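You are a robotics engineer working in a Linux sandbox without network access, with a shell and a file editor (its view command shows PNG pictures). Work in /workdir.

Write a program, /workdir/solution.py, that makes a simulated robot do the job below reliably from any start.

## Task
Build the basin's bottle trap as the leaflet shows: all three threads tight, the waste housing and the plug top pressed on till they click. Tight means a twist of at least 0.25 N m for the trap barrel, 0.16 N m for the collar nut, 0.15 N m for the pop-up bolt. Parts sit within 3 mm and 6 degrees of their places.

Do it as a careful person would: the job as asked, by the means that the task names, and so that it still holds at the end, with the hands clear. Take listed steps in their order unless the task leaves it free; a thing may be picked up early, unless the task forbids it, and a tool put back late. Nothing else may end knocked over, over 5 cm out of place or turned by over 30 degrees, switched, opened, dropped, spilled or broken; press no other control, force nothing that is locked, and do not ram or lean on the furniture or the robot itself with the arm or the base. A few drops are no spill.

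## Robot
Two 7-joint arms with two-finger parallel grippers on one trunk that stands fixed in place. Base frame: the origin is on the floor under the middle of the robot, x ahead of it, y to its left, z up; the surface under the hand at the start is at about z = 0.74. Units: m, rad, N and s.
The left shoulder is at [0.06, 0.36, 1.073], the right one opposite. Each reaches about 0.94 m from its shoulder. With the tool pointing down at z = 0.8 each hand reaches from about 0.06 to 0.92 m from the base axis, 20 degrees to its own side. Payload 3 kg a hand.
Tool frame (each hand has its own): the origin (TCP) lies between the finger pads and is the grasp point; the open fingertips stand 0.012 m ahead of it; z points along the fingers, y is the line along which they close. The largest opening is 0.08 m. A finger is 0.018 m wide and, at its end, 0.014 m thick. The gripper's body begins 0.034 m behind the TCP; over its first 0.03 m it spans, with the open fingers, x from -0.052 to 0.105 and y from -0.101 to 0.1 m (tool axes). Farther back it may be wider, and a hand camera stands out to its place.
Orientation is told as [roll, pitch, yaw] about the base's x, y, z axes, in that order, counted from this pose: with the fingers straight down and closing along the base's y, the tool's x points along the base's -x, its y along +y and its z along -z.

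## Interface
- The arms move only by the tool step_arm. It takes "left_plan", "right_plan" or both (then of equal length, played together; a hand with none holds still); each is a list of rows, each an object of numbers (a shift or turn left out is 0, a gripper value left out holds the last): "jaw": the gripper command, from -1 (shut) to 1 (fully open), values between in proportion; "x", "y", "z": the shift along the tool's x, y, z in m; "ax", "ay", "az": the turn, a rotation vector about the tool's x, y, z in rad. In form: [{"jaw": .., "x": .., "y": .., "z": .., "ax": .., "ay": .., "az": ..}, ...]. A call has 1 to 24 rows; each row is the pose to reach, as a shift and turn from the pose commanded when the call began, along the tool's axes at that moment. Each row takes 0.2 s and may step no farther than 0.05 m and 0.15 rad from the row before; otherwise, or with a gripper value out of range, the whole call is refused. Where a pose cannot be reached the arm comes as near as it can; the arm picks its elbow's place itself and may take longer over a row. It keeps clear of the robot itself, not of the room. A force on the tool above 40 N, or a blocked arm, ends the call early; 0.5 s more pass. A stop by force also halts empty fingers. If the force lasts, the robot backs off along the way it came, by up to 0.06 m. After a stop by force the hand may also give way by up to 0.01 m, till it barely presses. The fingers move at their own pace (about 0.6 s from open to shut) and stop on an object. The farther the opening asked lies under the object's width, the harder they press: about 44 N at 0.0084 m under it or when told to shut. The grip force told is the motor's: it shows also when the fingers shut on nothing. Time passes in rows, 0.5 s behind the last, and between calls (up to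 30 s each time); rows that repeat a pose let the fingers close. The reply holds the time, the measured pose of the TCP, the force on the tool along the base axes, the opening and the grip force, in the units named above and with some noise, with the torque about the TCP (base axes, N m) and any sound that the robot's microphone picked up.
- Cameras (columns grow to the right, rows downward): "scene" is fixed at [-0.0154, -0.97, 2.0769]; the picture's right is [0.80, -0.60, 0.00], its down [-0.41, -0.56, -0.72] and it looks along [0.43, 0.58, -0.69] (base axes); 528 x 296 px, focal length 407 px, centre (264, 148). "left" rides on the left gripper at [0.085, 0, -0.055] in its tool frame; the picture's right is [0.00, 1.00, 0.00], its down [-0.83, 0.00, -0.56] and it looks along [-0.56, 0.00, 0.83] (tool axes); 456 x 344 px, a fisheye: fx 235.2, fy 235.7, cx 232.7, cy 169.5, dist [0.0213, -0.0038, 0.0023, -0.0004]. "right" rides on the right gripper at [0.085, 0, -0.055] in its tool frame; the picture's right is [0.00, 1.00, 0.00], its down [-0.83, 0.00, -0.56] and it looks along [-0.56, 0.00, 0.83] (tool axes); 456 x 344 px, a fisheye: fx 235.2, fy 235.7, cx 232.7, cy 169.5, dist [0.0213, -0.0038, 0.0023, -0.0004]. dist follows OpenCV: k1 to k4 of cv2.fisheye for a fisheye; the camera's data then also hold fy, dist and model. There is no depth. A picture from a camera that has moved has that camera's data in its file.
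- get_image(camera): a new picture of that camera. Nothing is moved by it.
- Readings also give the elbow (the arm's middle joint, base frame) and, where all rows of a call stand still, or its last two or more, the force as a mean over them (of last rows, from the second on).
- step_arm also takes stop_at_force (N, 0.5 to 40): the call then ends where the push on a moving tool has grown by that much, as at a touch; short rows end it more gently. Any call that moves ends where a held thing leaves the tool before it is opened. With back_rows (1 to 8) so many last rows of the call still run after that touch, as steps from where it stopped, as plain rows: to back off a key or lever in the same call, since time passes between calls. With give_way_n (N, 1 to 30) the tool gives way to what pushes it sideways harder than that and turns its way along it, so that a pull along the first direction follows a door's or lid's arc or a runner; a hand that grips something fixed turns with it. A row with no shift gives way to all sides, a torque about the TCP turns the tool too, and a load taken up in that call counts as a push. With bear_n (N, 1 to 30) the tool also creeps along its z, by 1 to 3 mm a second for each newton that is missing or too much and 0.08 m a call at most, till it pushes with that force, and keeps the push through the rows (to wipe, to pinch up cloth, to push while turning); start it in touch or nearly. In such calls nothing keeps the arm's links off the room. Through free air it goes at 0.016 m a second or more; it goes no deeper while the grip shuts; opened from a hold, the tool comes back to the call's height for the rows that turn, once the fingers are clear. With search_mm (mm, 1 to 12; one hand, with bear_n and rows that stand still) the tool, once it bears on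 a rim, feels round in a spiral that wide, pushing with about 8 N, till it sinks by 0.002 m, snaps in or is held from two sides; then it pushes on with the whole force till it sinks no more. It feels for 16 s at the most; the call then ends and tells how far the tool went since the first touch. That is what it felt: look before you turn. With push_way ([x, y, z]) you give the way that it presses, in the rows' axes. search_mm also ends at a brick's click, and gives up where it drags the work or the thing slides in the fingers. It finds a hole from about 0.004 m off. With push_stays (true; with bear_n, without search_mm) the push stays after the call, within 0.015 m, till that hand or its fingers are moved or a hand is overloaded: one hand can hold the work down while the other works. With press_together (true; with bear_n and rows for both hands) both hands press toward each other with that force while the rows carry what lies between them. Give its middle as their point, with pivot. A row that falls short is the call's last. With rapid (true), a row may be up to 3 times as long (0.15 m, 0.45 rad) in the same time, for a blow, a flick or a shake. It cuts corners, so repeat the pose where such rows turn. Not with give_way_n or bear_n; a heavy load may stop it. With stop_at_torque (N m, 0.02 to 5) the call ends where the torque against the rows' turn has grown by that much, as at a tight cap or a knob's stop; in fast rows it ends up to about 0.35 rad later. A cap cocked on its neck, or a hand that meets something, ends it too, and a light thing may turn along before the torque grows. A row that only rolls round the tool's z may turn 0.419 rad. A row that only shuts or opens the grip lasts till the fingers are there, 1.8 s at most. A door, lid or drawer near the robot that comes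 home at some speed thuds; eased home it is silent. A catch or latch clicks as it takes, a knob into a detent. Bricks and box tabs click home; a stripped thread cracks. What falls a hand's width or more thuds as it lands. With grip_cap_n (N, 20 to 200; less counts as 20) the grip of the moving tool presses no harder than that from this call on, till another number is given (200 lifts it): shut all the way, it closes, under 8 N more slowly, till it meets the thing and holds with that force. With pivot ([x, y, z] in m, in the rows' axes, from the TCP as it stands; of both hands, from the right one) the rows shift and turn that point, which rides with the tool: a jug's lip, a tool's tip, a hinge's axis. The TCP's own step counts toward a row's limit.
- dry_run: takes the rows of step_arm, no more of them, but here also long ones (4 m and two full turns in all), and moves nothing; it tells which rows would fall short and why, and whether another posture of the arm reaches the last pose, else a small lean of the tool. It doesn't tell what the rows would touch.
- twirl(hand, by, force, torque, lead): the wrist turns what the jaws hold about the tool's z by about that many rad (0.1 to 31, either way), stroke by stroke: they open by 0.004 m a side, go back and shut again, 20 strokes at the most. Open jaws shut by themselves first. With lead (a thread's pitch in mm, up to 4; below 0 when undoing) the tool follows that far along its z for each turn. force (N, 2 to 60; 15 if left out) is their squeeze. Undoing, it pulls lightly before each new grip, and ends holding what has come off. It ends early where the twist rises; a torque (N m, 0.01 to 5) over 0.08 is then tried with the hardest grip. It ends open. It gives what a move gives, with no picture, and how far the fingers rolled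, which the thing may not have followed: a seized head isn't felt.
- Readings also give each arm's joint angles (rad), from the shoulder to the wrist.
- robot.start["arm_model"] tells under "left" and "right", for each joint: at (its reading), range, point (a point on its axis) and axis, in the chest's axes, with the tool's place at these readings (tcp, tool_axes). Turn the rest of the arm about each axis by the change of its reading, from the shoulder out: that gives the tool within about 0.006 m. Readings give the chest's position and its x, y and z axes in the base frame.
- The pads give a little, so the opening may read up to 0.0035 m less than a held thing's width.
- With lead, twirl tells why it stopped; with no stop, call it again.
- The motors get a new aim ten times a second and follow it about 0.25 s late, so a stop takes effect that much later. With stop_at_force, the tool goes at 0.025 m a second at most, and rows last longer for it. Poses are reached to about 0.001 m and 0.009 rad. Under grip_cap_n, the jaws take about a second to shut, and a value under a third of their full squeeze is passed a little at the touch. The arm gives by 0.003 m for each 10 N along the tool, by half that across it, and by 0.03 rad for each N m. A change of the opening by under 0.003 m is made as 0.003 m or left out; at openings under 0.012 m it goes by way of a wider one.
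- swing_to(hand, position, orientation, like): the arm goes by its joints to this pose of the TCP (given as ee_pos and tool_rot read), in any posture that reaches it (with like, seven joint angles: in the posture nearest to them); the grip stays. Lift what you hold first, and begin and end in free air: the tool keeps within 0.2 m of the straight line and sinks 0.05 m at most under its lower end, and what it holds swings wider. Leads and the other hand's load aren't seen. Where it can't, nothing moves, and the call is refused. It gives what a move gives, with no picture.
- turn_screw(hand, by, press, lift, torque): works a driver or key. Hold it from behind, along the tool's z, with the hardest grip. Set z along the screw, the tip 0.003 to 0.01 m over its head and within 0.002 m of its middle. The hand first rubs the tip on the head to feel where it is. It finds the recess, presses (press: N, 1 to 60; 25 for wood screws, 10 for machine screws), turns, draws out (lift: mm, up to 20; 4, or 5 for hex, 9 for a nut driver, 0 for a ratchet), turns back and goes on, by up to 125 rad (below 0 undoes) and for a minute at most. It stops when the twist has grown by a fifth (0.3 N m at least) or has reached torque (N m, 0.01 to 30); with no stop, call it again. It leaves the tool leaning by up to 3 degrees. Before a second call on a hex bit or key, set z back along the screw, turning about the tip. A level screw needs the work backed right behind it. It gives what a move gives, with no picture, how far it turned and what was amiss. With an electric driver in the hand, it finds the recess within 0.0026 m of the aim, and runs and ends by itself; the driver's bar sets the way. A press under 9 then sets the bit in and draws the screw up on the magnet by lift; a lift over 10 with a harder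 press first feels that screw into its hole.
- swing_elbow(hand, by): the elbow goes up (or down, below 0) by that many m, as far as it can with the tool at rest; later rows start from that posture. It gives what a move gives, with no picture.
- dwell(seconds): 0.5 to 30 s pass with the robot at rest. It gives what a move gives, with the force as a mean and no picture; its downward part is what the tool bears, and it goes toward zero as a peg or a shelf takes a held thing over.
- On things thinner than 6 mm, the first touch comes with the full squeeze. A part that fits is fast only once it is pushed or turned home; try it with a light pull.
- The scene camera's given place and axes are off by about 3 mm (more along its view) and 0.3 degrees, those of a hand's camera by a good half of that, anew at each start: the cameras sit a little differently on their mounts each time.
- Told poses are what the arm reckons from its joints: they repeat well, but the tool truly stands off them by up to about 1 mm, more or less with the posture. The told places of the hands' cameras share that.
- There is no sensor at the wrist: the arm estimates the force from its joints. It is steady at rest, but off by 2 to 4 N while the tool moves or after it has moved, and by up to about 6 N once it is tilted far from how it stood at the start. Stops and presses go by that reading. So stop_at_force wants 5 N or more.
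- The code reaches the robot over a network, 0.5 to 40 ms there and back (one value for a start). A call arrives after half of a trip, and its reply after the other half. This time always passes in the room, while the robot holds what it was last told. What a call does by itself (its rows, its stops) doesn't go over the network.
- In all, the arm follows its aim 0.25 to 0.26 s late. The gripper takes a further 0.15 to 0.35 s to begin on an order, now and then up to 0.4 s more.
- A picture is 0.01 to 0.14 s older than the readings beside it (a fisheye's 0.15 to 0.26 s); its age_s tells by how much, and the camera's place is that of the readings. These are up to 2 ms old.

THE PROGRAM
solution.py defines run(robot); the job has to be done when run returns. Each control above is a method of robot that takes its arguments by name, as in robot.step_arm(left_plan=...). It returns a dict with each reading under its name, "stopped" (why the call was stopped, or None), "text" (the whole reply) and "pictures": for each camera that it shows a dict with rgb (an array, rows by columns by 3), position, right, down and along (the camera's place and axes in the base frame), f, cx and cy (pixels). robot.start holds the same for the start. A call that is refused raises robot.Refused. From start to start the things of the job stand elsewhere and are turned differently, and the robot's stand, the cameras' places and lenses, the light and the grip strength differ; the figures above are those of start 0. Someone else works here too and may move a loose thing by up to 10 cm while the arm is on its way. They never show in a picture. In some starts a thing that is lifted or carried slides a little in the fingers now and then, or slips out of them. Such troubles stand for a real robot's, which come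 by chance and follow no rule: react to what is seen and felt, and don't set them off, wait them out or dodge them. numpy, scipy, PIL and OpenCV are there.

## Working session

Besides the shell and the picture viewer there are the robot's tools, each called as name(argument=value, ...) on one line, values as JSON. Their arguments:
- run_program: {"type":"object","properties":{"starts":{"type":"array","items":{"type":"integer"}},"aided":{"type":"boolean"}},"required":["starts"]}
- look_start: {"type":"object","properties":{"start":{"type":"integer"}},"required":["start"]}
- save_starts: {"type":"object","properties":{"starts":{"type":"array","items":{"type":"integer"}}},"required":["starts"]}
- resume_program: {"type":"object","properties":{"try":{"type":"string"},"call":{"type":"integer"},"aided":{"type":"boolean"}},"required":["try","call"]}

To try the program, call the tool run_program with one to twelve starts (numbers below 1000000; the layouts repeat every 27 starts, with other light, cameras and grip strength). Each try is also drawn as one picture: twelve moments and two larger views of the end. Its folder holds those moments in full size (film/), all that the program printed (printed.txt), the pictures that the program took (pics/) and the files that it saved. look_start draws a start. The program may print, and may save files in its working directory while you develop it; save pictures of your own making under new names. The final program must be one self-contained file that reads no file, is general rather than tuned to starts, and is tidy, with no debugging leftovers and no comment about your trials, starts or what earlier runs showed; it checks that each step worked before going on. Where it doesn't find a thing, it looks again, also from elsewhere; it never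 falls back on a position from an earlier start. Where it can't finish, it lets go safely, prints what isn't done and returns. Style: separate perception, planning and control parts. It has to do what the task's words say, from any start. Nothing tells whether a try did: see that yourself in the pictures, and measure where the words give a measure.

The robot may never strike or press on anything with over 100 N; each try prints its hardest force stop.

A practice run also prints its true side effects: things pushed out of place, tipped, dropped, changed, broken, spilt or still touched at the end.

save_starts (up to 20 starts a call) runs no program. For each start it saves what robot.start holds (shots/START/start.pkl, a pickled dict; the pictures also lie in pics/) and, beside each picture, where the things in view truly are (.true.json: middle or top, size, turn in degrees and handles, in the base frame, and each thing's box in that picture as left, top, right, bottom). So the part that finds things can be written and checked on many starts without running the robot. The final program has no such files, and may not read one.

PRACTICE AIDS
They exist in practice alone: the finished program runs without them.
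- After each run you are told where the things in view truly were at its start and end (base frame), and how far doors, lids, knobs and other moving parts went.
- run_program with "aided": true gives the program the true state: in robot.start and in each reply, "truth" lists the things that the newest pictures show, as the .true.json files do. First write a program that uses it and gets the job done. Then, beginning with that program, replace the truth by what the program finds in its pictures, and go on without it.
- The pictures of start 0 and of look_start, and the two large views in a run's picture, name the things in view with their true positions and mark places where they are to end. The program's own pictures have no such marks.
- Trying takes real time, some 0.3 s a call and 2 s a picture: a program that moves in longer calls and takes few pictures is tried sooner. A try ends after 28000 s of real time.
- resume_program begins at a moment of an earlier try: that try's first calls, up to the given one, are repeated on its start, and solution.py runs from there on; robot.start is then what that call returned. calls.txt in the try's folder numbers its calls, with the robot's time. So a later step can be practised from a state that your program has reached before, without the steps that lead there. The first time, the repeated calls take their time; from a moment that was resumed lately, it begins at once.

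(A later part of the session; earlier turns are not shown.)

```bash
cd /workdir; cat src/50_control.py
```

```text
# ======================================================================
# Control
# ======================================================================

ROWS, ROW_SHIFT, ROW_TURN, ROW_ROLL = 24, 0.04, 0.13, 0.4
TWIST_STEP, TWIST_MARGIN, GIVE = 0.14, 1.3, 0.03
TOUCH, FIRM_SQUEEZE, RING_SQUEEZE = 7.0, 200, 20
PARKED = {"left": Pose([0.52, 0.45, 1.0], DOWN), "right": Pose([0.52, -0.45, 1.0], DOWN)}


class Setback(Exception):
    """A move or a check went wrong; the step starts anew from what is then seen."""


def rows_through(poses):
    """Each pose as a shift and a turn; a turn grows past half a circle where the poses go on that way."""
    rows, last = [], np.zeros(3)
    for pose in poses:
        vector = turn_of(pose.R)
        last = min(vector, vector - 2 * np.pi * unit(vector), key=lambda choice: np.linalg.norm(choice - last))
        rows.append(np.r_[pose.t, last])
    return np.array(rows)


def plan_of(rows):
    return [dict(zip(("x", "y", "z", "ax", "ay", "az"), map(float, row))) for row in rows]


def paced(path, step):
    """Poses one row apart along a path, gathering speed at its start and losing it toward its end."""
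    gaps = np.array([a.gap(b) for a, b in pairwise(path)])
    marks = np.r_[0, np.cumsum((gaps / (step, ROW_TURN)).max(axis=1) + 1e-9)]
    speeds = np.zeros(0)
    while speeds.sum() < marks[-1]:
        k = np.arange(len(speeds) + 1)
        speeds = np.minimum(np.minimum(0.4 * (k + 1), 0.15 * (k[::-1] + 1) ** 1.4 + 0.0015 / step), 1)
    places = np.interp(np.cumsum(speeds) / speeds.sum() * marks[-1], marks, np.arange(len(path)))
    firsts = np.minimum(places.astype(int), len(path) - 2)
    return [path[i].toward(path[i + 1], place - i) for i, place in zip(firsts, places)]


class Rig:
    """The robot's controls and readings, in terms of poses."""

    def __init__(self, robot):
        self.robot, self.readings, self.clicks = robot, dict(robot.start), 0
        self.mounts = {hand: Pose() for hand in HANDS}

    def call(self, control, **arguments):
        try:
            reply = getattr(self.robot, control)(**arguments)
        except self.robot.Refused as refusal:
            raise Setback(f"{control} was refused: {refusal}") from refusal
        self.readings.update(reply)
        self.clicks += "heard" in reply["text"] and any(word in reply["text"] for word in ("snap", "click"))
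        return reply

    def pose(self, hand):
        R = Rotation.from_euler("xyz", self.readings[f"{hand}_tool_rot"]).as_matrix() @ DOWN
        return Pose(self.readings[f"{hand}_ee_pos"], R)

    def width(self, hand):
        return self.readings[f"{hand}_width"]

    def force(self, hand):
        return np.array(self.readings[f"{hand}_contact_force"])

    def strains(self, hand, axis):
        """Three measures of the twist with which a hand turns a thing clockwise against the other hand.

        They are the torque on the one, the moment on the other about the thing's axis, and how far that one gives.
        """
        side = other(hand)
        torques = {each: self.readings[f"{each}_wrist_torque"][2] for each in HANDS}
        moment = torques[side] + np.cross(self.pose(side).t - axis, self.force(side))[2]
        return np.array([torques[hand], -moment, -azimuth(self.pose(side).axis) / GIVE])

    def look(self, hand):
        time.sleep(0.3)
        picture = self.call("get_image", camera=hand)["pictures"][hand]
        return View(picture, hand, self.pose(hand), self.width(hand), self.mounts)

    def step(self, hand, rows, stop_at_force=None):
        """Plays rows from the pose last commanded. Returns whether the touch that was asked for ended them."""
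        guard = {"stop_at_force": stop_at_force} if stop_at_force else {}
        stopped = self.call("step_arm", **{f"{hand}_plan": plan_of(rows)}, **guard)["stopped"]
        if stopped and not (stop_at_force and "as was asked" in stopped):
            raise Setback(stopped)
        return bool(stopped)

    def follow(self, hand, poses, stop_at_force=None):
        """Takes the tool through poses one row apart. Returns whether a touch ended the way."""
        while poses:
            back = self.pose(hand).inverse()
            rows = rows_through([back @ pose for pose in poses[:ROWS]])
            leaps = np.linalg.norm(np.diff(rows[:, 3:], axis=0), axis=1) > 0.148
            count = leaps.argmax() + 1 if leaps.any() else len(rows)
            if self.step(hand, rows[:count], stop_at_force):
                return True
            distance, angle = self.pose(hand).gap(poses[count - 1])
            if distance > 0.007 or angle > 0.05:
                raise Setback(f"the {hand} arm fell short of its aim")
            poses = poses[count:]
        return False

    def move(self, hand, goal, step=ROW_SHIFT / 2, stop_at_force=None):
        return self.follow(hand, paced([self.pose(hand), goal], step), stop_at_force)

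    def trim(self, hand, goal):
        """Corrects what a move has left over, as long as that helps."""
        before = np.inf
        for _ in range(3):
            error = max(np.array(self.pose(hand).gap(goal)) / (0.0005, 0.007))
            if error < 1 or error > 0.8 * before:
                return
            self.move(hand, goal)
            before = error

    def feel(self, hand, goal, step=0.004, force=TOUCH):
        """Moves slowly toward the goal till something stops the hand twice. Returns how far short it stands."""
        short = np.inf
        for _ in range(5):
            touched = self.move(hand, goal, step, force)
            before, short = short, self.pose(hand).gap(goal)[0]
            if not touched or short > before - 0.001:
                break
        return short

    def reaches(self, hand, poses):
        """Whether the arm can follow these poses from where it stands."""
        back = self.pose(hand).inverse()
        picks = np.unique(np.linspace(0, len(poses) - 1, ROWS).round().astype(int))
        rows = rows_through([back @ poses[i] for i in picks])
        return "fall short" not in self.call("dry_run", **{f"{hand}_plan": plan_of(rows)})["text"]

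    def push(self, hand, depth):
        """Lowers the hand's aim, whatever holds the hand back."""
        down = -self.pose(hand).R[2]
        self.step(hand, [np.r_[down * depth * share, 0, 0, 0] for share in (0.5, 1, 1)])

    def swivel(self, hand, angle, sink=0.0):
        """Turns the hand's aim clockwise about the vertical through its pads, and lowers it on the way."""
        down = -self.pose(hand).R[2]
        axis, stride = (Z, ROW_ROLL) if down[2] > 0.9995 else (down, ROW_TURN)
        calls = int(abs(angle) / stride / (ROWS - 3)) + 1
        count = int(abs(angle) / stride / calls + 0.7) + 1
        shares = np.cumsum([0.5] + [1] * (count - 1) + [0.5]) / count / calls
        rows = [np.r_[axis * sink * share + PAD_CENTRE * (Z - turn(axis * angle * share) @ Z), axis * angle * share]
                for share in shares]
        for _ in range(calls):
            self.step(hand, rows)

    def set_jaws(self, hand, opening, squeeze=None):
        cap = {"grip_cap_n": squeeze} if squeeze else {}
        self.call("step_arm", **{f"{hand}_plan": [{"jaw": float(np.clip(opening / 0.04 - 1, -1, 1))}]}, **cap)

    def grip(self, hand, width, squeeze=FIRM_SQUEEZE):
        """Shuts the fingers and checks that they hold something of this width."""
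        for _ in range(2):
            self.set_jaws(hand, 0.0, squeeze)
            if self.width(hand) < width + 0.002:
                break
        if not self.holds(hand, width):
            raise Setback(f"the {hand} hand has shut to {self.width(hand):.4f} m, not to {width:.4f} m")

    def holds(self, hand, width):
        return max(width - 0.0045, 0.0018) < self.width(hand) < width + 0.003

    def swing(self, hand, goal, joints):
        angles = Rotation.from_matrix(goal.R @ DOWN).as_euler("xyz")
        self.call("swing_to", hand=hand, position=goal.t.tolist(), orientation=angles.tolist(), like=joints.tolist())


# What a hand has taken: the part, how the hand holds it now, and how it rested before.
Load = namedtuple("Load", "name grasp rested")
# Places round the aim at which a part is tried when it lands on a rim.
TRIALS = [np.zeros(3)] + [radius * heading(k * np.pi / 3 + twist)
                          for radius, twist in ((0.0013, 0), (0.0026, np.pi / 6)) for k in (0, 3, 1, 4, 2, 5)]


class Hands:
    """Moves of the hands among the things: travelling, taking, putting, pressing and turning."""

    def __init__(self, rig, planner, world):
        self.rig, self.planner, self.world = rig, planner, world
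        self.loads, self.at_work = dict.fromkeys(HANDS), dict.fromkeys(HANDS, True)

    @contextmanager
    def trying(self, hand, tool):
        """Has later plans shun this pose of the hand if what is done there ends in a setback."""
        try:
            yield
        except Setback:
            self.planner.shunned.append((hand, tool))
            raise

    def travel(self, hand, goal, opening=None, near=(), alone=True):
        """Takes a hand through the air to a pose; unless told otherwise, the other hand first leaves the board."""
        rig, load = self.rig, self.loads[hand]
        if alone and self.at_work[other(hand)] and not self._leave(other(hand)):
            self.park_both()
        if opening is not None and abs(rig.width(hand) - opening) > 0.002:
            rig.set_jaws(hand, opening)
        with self.trying(hand, goal):
            while not self._take_route(hand, goal, near):
                if not self.at_work[hand]:
                    raise Setback(f"the {hand} hand has no free way")
                self.park(hand)
        if load and not rig.holds(hand, load.grasp.width):
            raise Setback(f"the {load.name} is no longer held")

    def _take_route(self, hand, goal, near):
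        rig, load, world = self.rig, self.loads[hand], self.world
        skin = load.grasp.tool.local(SHAPES[load.name].skin[::3]) if load else None
        beside = (rig.pose(other(hand)), rig.width(other(hand)))
        routes = self.planner.routes(world, hand, rig.pose(hand), goal, rig.width(hand), skin, near, beside)
        for legs in islice(routes, 10):
            starts = [rig.pose(hand)] + [leg[-1] for leg in legs]
            poses = [pose for start, leg in zip(starts, legs) for pose in paced([start, *leg], ROW_SHIFT)]
            if rig.reaches(hand, poses):
                self.at_work[hand] = True
                rig.follow(hand, poses)
                return True
        return False

    def park(self, hand):
        if not self._leave(hand):
            raise Setback(f"the {hand} hand has no free way off the board")

    def park_both(self):
        """Takes both hands off the board; one may have to wait for the other."""
        for hand in [hand for hand in HANDS if not self._leave(hand)]:
            self.park(hand)

    def _leave(self, hand):
        """Takes a hand off the board and brings its arm back to an easy posture. Returns whether it had a way."""
        rig, goal = self.rig, PARKED[hand]
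        if not self._take_route(hand, goal, ()):
            pose = rig.pose(hand)
            inward = 0.06 * unit((self.planner.arms[hand].shoulder - pose.t) * (1, 1, 0))
            ways = [pose.shifted(shift).at_height(max(pose.t[2], z))
                    for z in (1.08, 1.03) for shift in (2 * inward, inward, 0 * Z)]
            if not any(self._take_route(hand, way, ()) for way in ways):
                return False
        easy = self.planner.arms[hand].solve([goal])[2][0]
        if np.abs(rig.readings[f"{hand}_joint angles"] - easy).max() > 0.25:
            rig.swing(hand, goal, easy)
        self.at_work[hand] = False
        return True

    def close_in(self, hand, tool, grasp, squeeze=FIRM_SQUEEZE):
        """Brings the open fingers from a hover round a part, and shuts them."""
        with self.trying(hand, tool):
            self.rig.move(hand, tool.backed(0.035), 0.01)
            self.feel_in(hand, tool.backed(0.035), tool)
            self.rig.grip(hand, grasp.width, squeeze)

    def feel_in(self, hand, start, tool):
        """Takes the open fingers from a start straight to where they are round a part."""
        self.rig.trim(hand, start)
        if self.rig.feel(hand, tool) > 0.003:
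            raise Setback("something is in the fingers' way")
        self.rig.trim(hand, tool)

    def take(self, hand, name, grasp):
        """Grips a part from a hover over it and lifts it a little."""
        tool = self.world.things[name] @ grasp.tool
        self.close_in(hand, tool, grasp, RING_SQUEEZE if name in RINGS else FIRM_SQUEEZE)
        self.loads[hand] = Load(name, grasp, self.world.things.pop(name))
        self.rig.move(hand, tool.shifted(0.03 * Z), 0.01)

    def hold_as(self, hand, held):
        """Notes the pose that a hand's load has in its tool frame."""
        load = self.loads[hand]
        self.loads[hand] = load._replace(grasp=load.grasp._replace(tool=held.inverse()))

    def let_go(self, hand, opening, back=HOVER):
        """Opens the fingers and draws them back along themselves."""
        self.rig.set_jaws(hand, opening)
        self.loads[hand] = None
        self.rig.move(hand, self.rig.pose(hand).backed(back), 0.012)

    def lower(self, hand, tool, entry, slack):
        """Lowers what a hand holds to where the tool has this pose; entry is how far above that it may meet a rim.

        Where it stops more than the slack too high, it is raised and tried a little aside.
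        If it comes nearly down at best, it is left there for the cameras to judge.
        """
        stops = []
        for offset in TRIALS:
            stops.append(self.sink(hand, tool.shifted(offset), entry + 0.003, OVERSHOOT))
            if stops[-1] < slack:
                return
        if min(stops) > 0.0045:
            raise Setback("the part does not go down to its place")
        self.sink(hand, tool.shifted(TRIALS[np.argmin(stops)]), entry + 0.003, OVERSHOOT)

    def sink(self, hand, tool, above, below):
        """Feels down from above a pose to below it. Returns how far over the pose the hand is stopped."""
        rig, start = self.rig, tool.shifted(above * Z)
        if rig.pose(hand).t[2] < start.t[2] - 0.001:
            rig.move(hand, rig.pose(hand).at_height(start.t[2]), 0.01)
        if rig.feel(hand, start) > 0.003:
            raise Setback("something is in the part's way")
        rig.trim(hand, start)
        rig.feel(hand, tool.shifted(-below * Z), 0.003)
        return rig.pose(hand).t[2] - tool.t[2]

    def hook_over(self, hand, tool, ring):
        """Lowers a ring that is held by its wall over a rim, its far side first and deepest.

        Returns whether the arm reaches that.
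        """
        rig, inward = self.rig, unit((ring.t - tool.t) * (1, 1, 0))
        steep, slight = (tool.turned(dip * np.cross(Z, inward), tool.at_height(ring.t[2]).t) for dip in (0.17, 0.08))
        beyond = steep.shifted(0.0018 * inward + 0.0065 * Z)
        if not rig.reaches(hand, [beyond.shifted(0.01 * Z), beyond]):
            return False
        self.sink(hand, beyond, 0.01, 0.0)
        for goal in (steep.shifted(0.0055 * Z), slight.shifted(0.002 * Z), slight.shifted(-OVERSHOOT * Z)):
            rig.feel(hand, goal, 0.002)
        return True

    def pass_over(self, giver, part, grasp):
        """Holds a load out in this pose, takes it with the other hand and draws the first one back."""
        rig, taker, (name, given, _) = self.rig, other(giver), self.loads[giver]
        self.travel(giver, part @ given.tool)
        rig.trim(giver, part @ given.tool)
        tool = part @ grasp.tool
        self.travel(taker, tool.backed(SIDE_HOVER), grasp.opening, alone=False)
        try:
            self.close_in(taker, tool, grasp)
        except Setback:
            self.let_go(taker, grasp.opening, SIDE_HOVER)
            raise
        self.loads[taker] = Load(name, grasp, Pose())
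        self.let_go(giver, release_opening(given), SIDE_HOVER)

    def press(self, hand, tool, force, till_click=False):
        """Presses with the fingertips on what lies at the tool's pose. Returns whether it clicked."""
        rig, clicks, pushed = self.rig, self.rig.clicks, 0.0
        rig.move(hand, tool.shifted(0.008 * Z), 0.01)
        rig.trim(hand, tool.shifted(0.008 * Z))
        unloaded = rig.force(hand)[2]
        rig.feel(hand, tool.shifted(-0.012 * Z), 0.003)
        try:
            while rig.force(hand)[2] - unloaded < force and pushed < 0.04 and not (till_click and rig.clicks > clicks):
                rig.push(hand, 0.0025)
                pushed += 0.0025
        finally:
            rig.push(hand, -pushed - 0.002)
            rig.move(hand, tool.shifted(HOVER * Z), 0.012)
        return rig.clicks > clicks

    def stroke_start(self, name, sweep):
        return Pose(self.world.things[name].t) @ sweep.first

    def come_round(self, name, sweep):
        """Brings the open fingers from a hover down round a part, ready for a stroke."""
        tool = self.stroke_start(name, sweep)
        with self.trying(sweep.hand, tool):
            self.feel_in(sweep.hand, tool.shifted(HOVER * Z), tool)

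    def rise_from(self, name, hand):
        """Opens the fingers round a part on the trap and lifts them off."""
        self.rig.set_jaws(hand, HOLDS[name][0] + 0.012)
        self.rig.move(hand, self.rig.pose(hand).shifted(HOVER * Z), 0.012)

    def swing_back(self, name, sweep, angle):
        """Opens the fingers after a stroke and turns them back to its start."""
        self.rig.set_jaws(sweep.hand, HOLDS[name][0] + 0.012)
        self.rig.swivel(sweep.hand, -angle, -0.001)
        self.rig.trim(sweep.hand, self.stroke_start(name, sweep))

    def wind(self, name, sweep, angle):
        """Turns a threaded part clockwise, stroke by stroke, and leans on it so that the thread bites."""
        rig, hand, thread, lean = self.rig, sweep.hand, THREADS[name], 0.006
        strokes = int(np.ceil(angle / sweep.angle))
        for stroke in range(strokes):
            if stroke:
                self.swing_back(name, sweep, angle / strokes)
            lead = np.clip(self.world.proud(name), 0, thread.pitch * angle / strokes / (2 * np.pi))
            rig.grip(hand, HOLDS[name][0], 30)
            rig.push(hand, lean)
            height = rig.pose(hand).t[2]
            rig.swivel(hand, angle / strokes, lead)
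            sunk = np.clip(height - rig.pose(hand).t[2] + 0.0003, 0, lead)
            rig.push(hand, sunk - lead - lean)
            self.world.things[name] = self.world.things[name].shifted(-sunk * Z)

    def twist(self, name, sweep):
        """Twists a part against the other hand till the twist has thrice been high. Returns how high it was.

        The squeeze is so light that the fingers slip before the thread is overloaded; it grows if they slip too soon.
        """
        rig, hand, thread, axis = self.rig, sweep.hand, THREADS[name], self.world.things[name].t
        steps, squeeze = max(int(min(sweep.angle, 1.8) / TWIST_STEP), 1), thread.squeeze
        rig.call("dwell", seconds=0.5)
        unloaded, twists, level = rig.strains(hand, axis), [0.0, 0.0], 0.0
        for stroke in range(int(12 / (steps * TWIST_STEP)) + 1):
            if stroke:
                self.swing_back(name, sweep, steps * TWIST_STEP)
            rig.grip(hand, HOLDS[name][0], squeeze)
            for _ in range(steps):
                rig.swivel(hand, TWIST_STEP)
                twists.append(np.median(rig.strains(hand, axis) - unloaded))
                level = sorted(twists[-8:])[-3]
                if level > TWIST_MARGIN * thread.twist:
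                    return level
            if level > 0.7 * thread.twist:
                squeeze = min(1.25 * squeeze, FIRM_SQUEEZE)
        return level
```

```bash
cd /workdir; cat src/20_shapes.py
```

```text
# ======================================================================
# The things of the job
# ======================================================================

# The outlet's height on the barrel, and the angle by which it dips to the floor when the barrel lies.
OUTLET_HEIGHT, OUTLET_DIP = 0.037, 0.165
SHAPES = {
    "board": Slab(),
    "peg": Shape("wood", Lathe([(0, 0, 0), (12.5, 0, .5), (12.5, 21, .5), (0, 21, 0)])),
    "socket": Shape("wood", Lathe([(4.5, 0, 0), (13, 0, .5), (13, 20, .5), (4.5, 20, 1)])),
    "holder": Shape("wood", Lathe([(29, 0, 0), (45, 0, .5), (45, 19.7, .3), (43, 22, .3), (29, 22, .5)])),
    "holder with base": Shape("wood", Lathe([
        (0, 0, 0), (45, 0, .5), (45, 19.7, .3), (43, 22, .3), (28, 22, .3), (28, 42, .2), (25.1, 42, 0), (25.1, 55, 0),
        (24.3, 56, .5), (22.5, 56, 1), (22.5, 4, .3), (0, 4, 0)])),
    "base": Shape("white", Lathe([
        (0, 0, 0), (28.1, 0, 0), (28, 42, .2), (25.1, 42, 0), (25.1, 55, 0), (24.3, 56, .5),
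        (22.5, 56, 1), (22.5, 4, .3), (0, 4, 0)])),
    "sieve": Shape("green", Lathe([
        (0, 0, 0), (20.2, 0, 0), (20.2, 21, 0), (21, 21, 0), (21, 24.5, 1), (18.2, 24.5, 1), (18.2, 3, 0), (4, 3, 0),
        (4, 57, 0), (3, 58, .3), (0, 58, 0)])),
    "stem": Shape("green", Lathe([(0, 36, 0), (4, 36, 0), (4, 57, 0), (3, 58, .3), (0, 58, 0)])),
    "seal": Shape("blue", Lathe([(25.4, .6, 0), (28.9, 0, 0), (29, 4.8, .3), (25.3, 4.8, .3)])),
    "barrel": Shape("white", Lathe([
        (26.2, 0, 1), (28.5, 0, .5), (29.1, .6, 0), (29, 12.3, 0), (27.4, 12.6, .2), (27.4, 55.2, .2), (24.3, 58, .2),
        (20.2, 58, .3), (20.2, 71.2, 0), (19.3, 72, .5), (17.9, 72, 1), (17.9, 54, .3), (24, 54, 0), (24, 14, 0),
        (26, 14, 0)]), Lathe([
            (13, 23, 0), (15.8, 23, 0), (15.8, 54, .1), (16.9, 54, .2), (16.9, 63, 0), (15.9, 64, .5), (13, 64, 1)],
            Pose(OUTLET_HEIGHT * Z, axes_from(X, Y)))),
    "tube": Shape("neutral", Lathe([(13, 0, 1), (15, 0, .3), (16, 1, 0), (16, 97, 0), (15, 98, .3), (13, 98, 1)])),
    "washer": Shape("red", Lathe([(16.6, .1, 0), (19.6, .1, 0), (19.6, 6.8, .3), (16.6, 6.8, .3)])),
    "nut": Shape("white", Lathe([
        (21, 0, 1), (25, 0, .5), (24.9, 20.1, 0), (24.1, 21, .5), (16.3, 21, 1), (16.3, 20.5, 0), (21, 18, 0)])),
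    "housing": Shape("white", Lathe([
        (16.5, 0, 1), (20, 0, .5), (20, 14, 0), (25, 14, 0), (28.1, 18.2, 0), (28.1, 37.3, .5), (27.6, 37.8, 0),
        (22.6, 37.8, .3), (22.6, 42, .5), (20.6, 42, 1), (20.6, 18, 0), (16.5, 18, 0)])),
    "gasket": Shape("black", Lathe([(23.6, .7, 0), (28.9, .3, 0), (28.9, 6, .2), (23.4, 6, .2)])),
    "flange": Shape("neutral", Lathe([
        (5.5, 0, 0), (19, 0, .3), (19, 15.8, 0), (29.5, 15.8, 0), (29.5, 16.2, .3), (27, 19, .5), (17.9, 19, 1),
        (16.5, 2.8, .2), (5.1, 2.8, 1)])),
    "bolt": Shape("brass", Lathe([
        (0, 0, 0), (2.7, 0, .3), (3.8, 1.5, 0), (3.8, 12, 0), (10, 12, .3), (10.8, 13, .3), (10.8, 47.5, .3),
        (10, 48.5, .3), (3.7, 48.5, 0), (3.7, 59, 0), (2.9, 60, .3), (0, 60, 0)])),
    "plug": Shape("neutral", Lathe([
        (5.2, 0, 1), (14.8, 0, .5), (14.8, 11.5, 0), (28.3, 11.5, .5), (29, 12.3, 0), (29, 16.6, 0), (29, 17, .3),
        (22, 18.8, 0), (12, 20.4, 0), (0, 21, 0), (0, 11, 0), (4, 11, 0)])),
}

# Places on the board, from the holder in its middle.
FIXTURES = {"holder": (0, 0, 0), "peg": (0.06, 0.32, 0), "socket": (-0.07, -0.315, 0)}
RAILS = ((-0.068, 0.135), (-0.068, -0.225))
DISC = (0.06, -0.14)
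RAILS_HALF, RAILS_Z = np.array([0.036, 0.02]), BOARD_Z + 0.009

# How a thing may rest, the likeliest first: the tilt of its axis in degrees.
RESTS = {
    "base": (0, 90), "seal": (0,), "sieve": (0, 90), "washer": (0,), "gasket": (0,), "bolt": (90,),
    "barrel": (93, 103, 0), "housing": (0, 90, 180), "nut": (0, 180, 90), "flange": (0, 180, 56), "tube": (0, 90),
    "plug": (0, 180, 24),
}

# The leaflet's steps. Heights are those of the part's foot over the board: where it ends, where it comes
# to rest when it is only put on, and where it may first meet a rim. It is aimed at the axis of its taker,
# and has gone in if the hand stops no more than the slack too high.
Step = namedtuple("Step", "seat rest entry taker slack")
STEPS = {
    "base": Step(0.0, 0.0, 0.022, "holder", 0.005),
    "sieve": Step(0.004, 0.004, 0.056, "base", 0.001),
    "seal": Step(0.042, 0.042, 0.056, "base", np.inf),
    "barrel": Step(0.047, 0.053, 0.056, "base", 0.0018),
    "tube": Step(0.062, 0.062, 0.119, "barrel", 0.003),
    "washer": Step(0.119, 0.119, 0.160, "tube", np.inf),
    "nut": Step(0.109, 0.115, 0.160, "tube", 0.0025),
    "housing": Step(0.144, 0.145, 0.160, "tube", 0.003),
    "gasket": Step(0.182, 0.182, 0.186, "housing", np.inf),
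    "flange": Step(0.174, 0.174, 0.186, "housing", 0.0),
    "bolt": Step(0.163, 0.170, 0.177, "flange", 0.0026),
    "plug": Step(0.212, 0.213, 0.223, "bolt", 0.003),
}
# With these parts the fingertips have to stay over a rim, at this height; let go, the part slides down the rest.
FINGER_STOPS = {"sieve": 0.0615, "seal": 0.056, "washer": 0.160, "gasket": 0.186, "flange": 0.1935}

# Threads: the pitch, the twist asked for, the squeeze under which the fingers slip at about twice that,
# and the part that the other hand holds against it.
Thread = namedtuple("Thread", "pitch twist squeeze counter")
THREADS = {
    "barrel": Thread(0.002, 0.25, 29, "base"),
    "nut": Thread(0.002, 0.16, 24, "barrel"),
    "bolt": Thread(0.00125, 0.15, 42, "housing"),
}
RINGS = ("seal", "washer", "gasket")
CLICKS = ("housing", "plug")

# Where the fingers take a part: its width there and the height of their lowest corner over its foot.
HOLDS = {
    "base": (0.056, 0.028), "sieve": (0.008, 0.048), "seal": (0.0036, 0.002), "barrel": (0.040, 0.0605),
    "tube": (0.032, 0.074), "washer": (0.0048, 0.0038), "nut": (0.050, 0.0105), "housing": (0.056, 0.018),
    "gasket": (0.0059, 0.0022), "flange": (0.059, 0.0095), "bolt": (0.022, 0.0325), "plug": (0.058, 0.0045),
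}
HOLDS_UPSIDE_DOWN = {
    "nut": (0.05, 0.004), "housing": (0.056, 0.005), "flange": (0.038, 0.005), "plug": (0.0296, 0.0115),
}
# The opening with which the fingertips press a part home.
PRESS_OPENINGS = {"seal": 0.0525, "washer": 0.0345, "gasket": 0.048, "housing": 0.032, "plug": 0.0}


def squared(name, pose):
    """The same pose with a round part's x axis turned to point up, so that the fingers can close level."""
    if SHAPES[name].round and 0.03 < pose.tilt < np.pi - 0.03:
        return Pose(pose.t, axes_from(pose.axis, Z))
    return pose


def upright(pose):
    return Pose(pose.t, axes_from(Z, pose.R[:, 0]))


def end_for_end(name, pose):
    return pose.turned(np.pi * pose.R[:, 0], pose(SHAPES[name].middle))


def is_upside_down(name, pose):
    return name in HOLDS_UPSIDE_DOWN and pose.tilt > 2.4


class World:
    """Where the board and the parts are, as last seen, and which parts are built in."""

    def __init__(self):
        self.board, self.things, self.built = None, {}, []

    def changed(self, **things):
        """A copy in which these things lie elsewhere or, with None, are left out."""
        world = copy.copy(self)
        world.things = {name: pose for name, pose in {**self.things, **things}.items() if pose is not None}
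        return world

    def set_board(self, board):
        self.board = board
        self.things.update({name: Pose(board(np.array(place, float))) for name, place in FIXTURES.items()})

    def floor(self, points, margin=0.0):
        """The height of what lies under the points: the table, the board or the rails on it."""
        if self.board is None:
            return np.full(points.shape[:-1], BOARD_Z)
        p = self.board.local(points)
        height = np.full(points.shape[:-1], TABLE_Z)
        for (x, y), half, top in [((0, 0), BOARD_HALF, BOARD_Z), *((at, RAILS_HALF, RAILS_Z) for at in RAILS)]:
            height[(np.abs(p[..., 0] - x) < half[0] + margin) & (np.abs(p[..., 1] - y) < half[1] + margin)] = top
        return height

    def credit(self, points):
        """How much a find counts at each point: not at all off the table's front or within the leaflet's easel,
        and less just before the leaflet, whose drawings look like the parts."""
        if self.board is None:
            return np.ones(points.shape[:-1])
        x, y, _ = np.moveaxis(self.board.local(points), -1, 0)
        before_leaflet = (x > 0.138) & (y > -0.37) & (y < 0.16)
        return np.where(before_leaflet, 0.72 * (x < 0.19), x > -BOARD_HALF[0] - 0.06)

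    def depth_in_floor(self, name, pose):
        """How deep a part's body would stick in its floor. One that is level is borne under its middle."""
        skin, level = pose(SHAPES[name].body), abs(pose.axis[2]) > 0.999
        floor = self.floor(pose(SHAPES[name].middle[None])) if level else self.floor(skin, -0.003)
        return (floor - skin[:, 2]).max()

    def lay(self, name, pose):
        """Notes a loose part's pose: upright if it nearly is, and raised out of its floor if it was seen too low."""
        if pose.tilt < 0.035:
            pose = pose.turned(np.cross(pose.axis, Z), pose(SHAPES[name].middle))
        self.things[name] = squared(name, pose.shifted(np.clip(self.depth_in_floor(name, pose), 0, 0.005) * Z))

    def others(self, *names):
        return [(name, pose) for name, pose in self.things.items() if name not in names]

    def middle(self, name):
        return self.things[name](SHAPES[name].middle)

    def top(self, name):
        return self.things[name](SHAPES[name].skin)[:, 2].max()

    def stands_plainly(self, name):
        """Whether a part stands upright and well within the board."""
        pose = self.things[name]
        return pose.tilt < 0.1 and (BOARD_HALF - np.abs(self.board.local(pose.t)[:2])).min() > 0.01

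    def trap_top(self):
        return max(self.top(name) for name in ("holder", *self.built))

    def loose(self):
        return [name for name in STEPS if name in self.things and name not in self.built]

    def with_trap(self, change):
        """A copy in which the change of pose is made to all the parts that are built in."""
        return self.changed(**{name: change(self.things[name]) for name in self.built})

    def change_trap(self, change):
        self.things.update(self.with_trap(change).things)

    def before(self, name):
        """A copy in which all the steps before this part's are done."""
        world = self.changed()
        world.built = list(STEPS)[:list(STEPS).index(name)]
        for earlier in world.built:
            if earlier not in self.built:
                world.things[earlier] = world.place_for(earlier, STEPS[earlier].seat)
        return world

    def place_for(self, name, height):
        """The upright pose at this height over the board on the axis of the part that takes this one."""
        taker = STEPS[name].taker
        return Pose(self.things[taker](SHAPES[taker].height * Z)).at_height(BOARD_Z + height)

    def is_at_trap(self, pose):
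        return np.linalg.norm((pose.t - self.board.t)[:2]) < 0.03

    def aside(self, name):
        """How far a part's middle is from the trap's axis."""
        return np.linalg.norm((self.middle(name) - self.board.t)[:2])

    def proud(self, name):
        """How far a part stands over its seat."""
        return self.things[name].t[2] - BOARD_Z - STEPS[name].seat

    def is_put_on(self, name):
        """Whether a part sits on the trap, straight and as deep as it goes without being pressed or turned.

        The trap has play in the holder, so the higher parts may stand farther off.
        """
        step, pose = STEPS[name], self.things[name]
        off = np.linalg.norm((pose.t - self.place_for(name, 0).t)[:2])
        if name in RINGS:
            straight = off < 0.005 and pose.tilt < (0.2 if name == "washer" else 0.33)
            highest = max(step.entry - 0.002, step.rest + 0.004)
        else:
            straight = off < max(0.003, 0.028 * step.seat) and pose.tilt < 0.12
            highest = step.rest + 0.0035
        return straight and step.seat - 0.004 < pose.t[2] - BOARD_Z < highest
```

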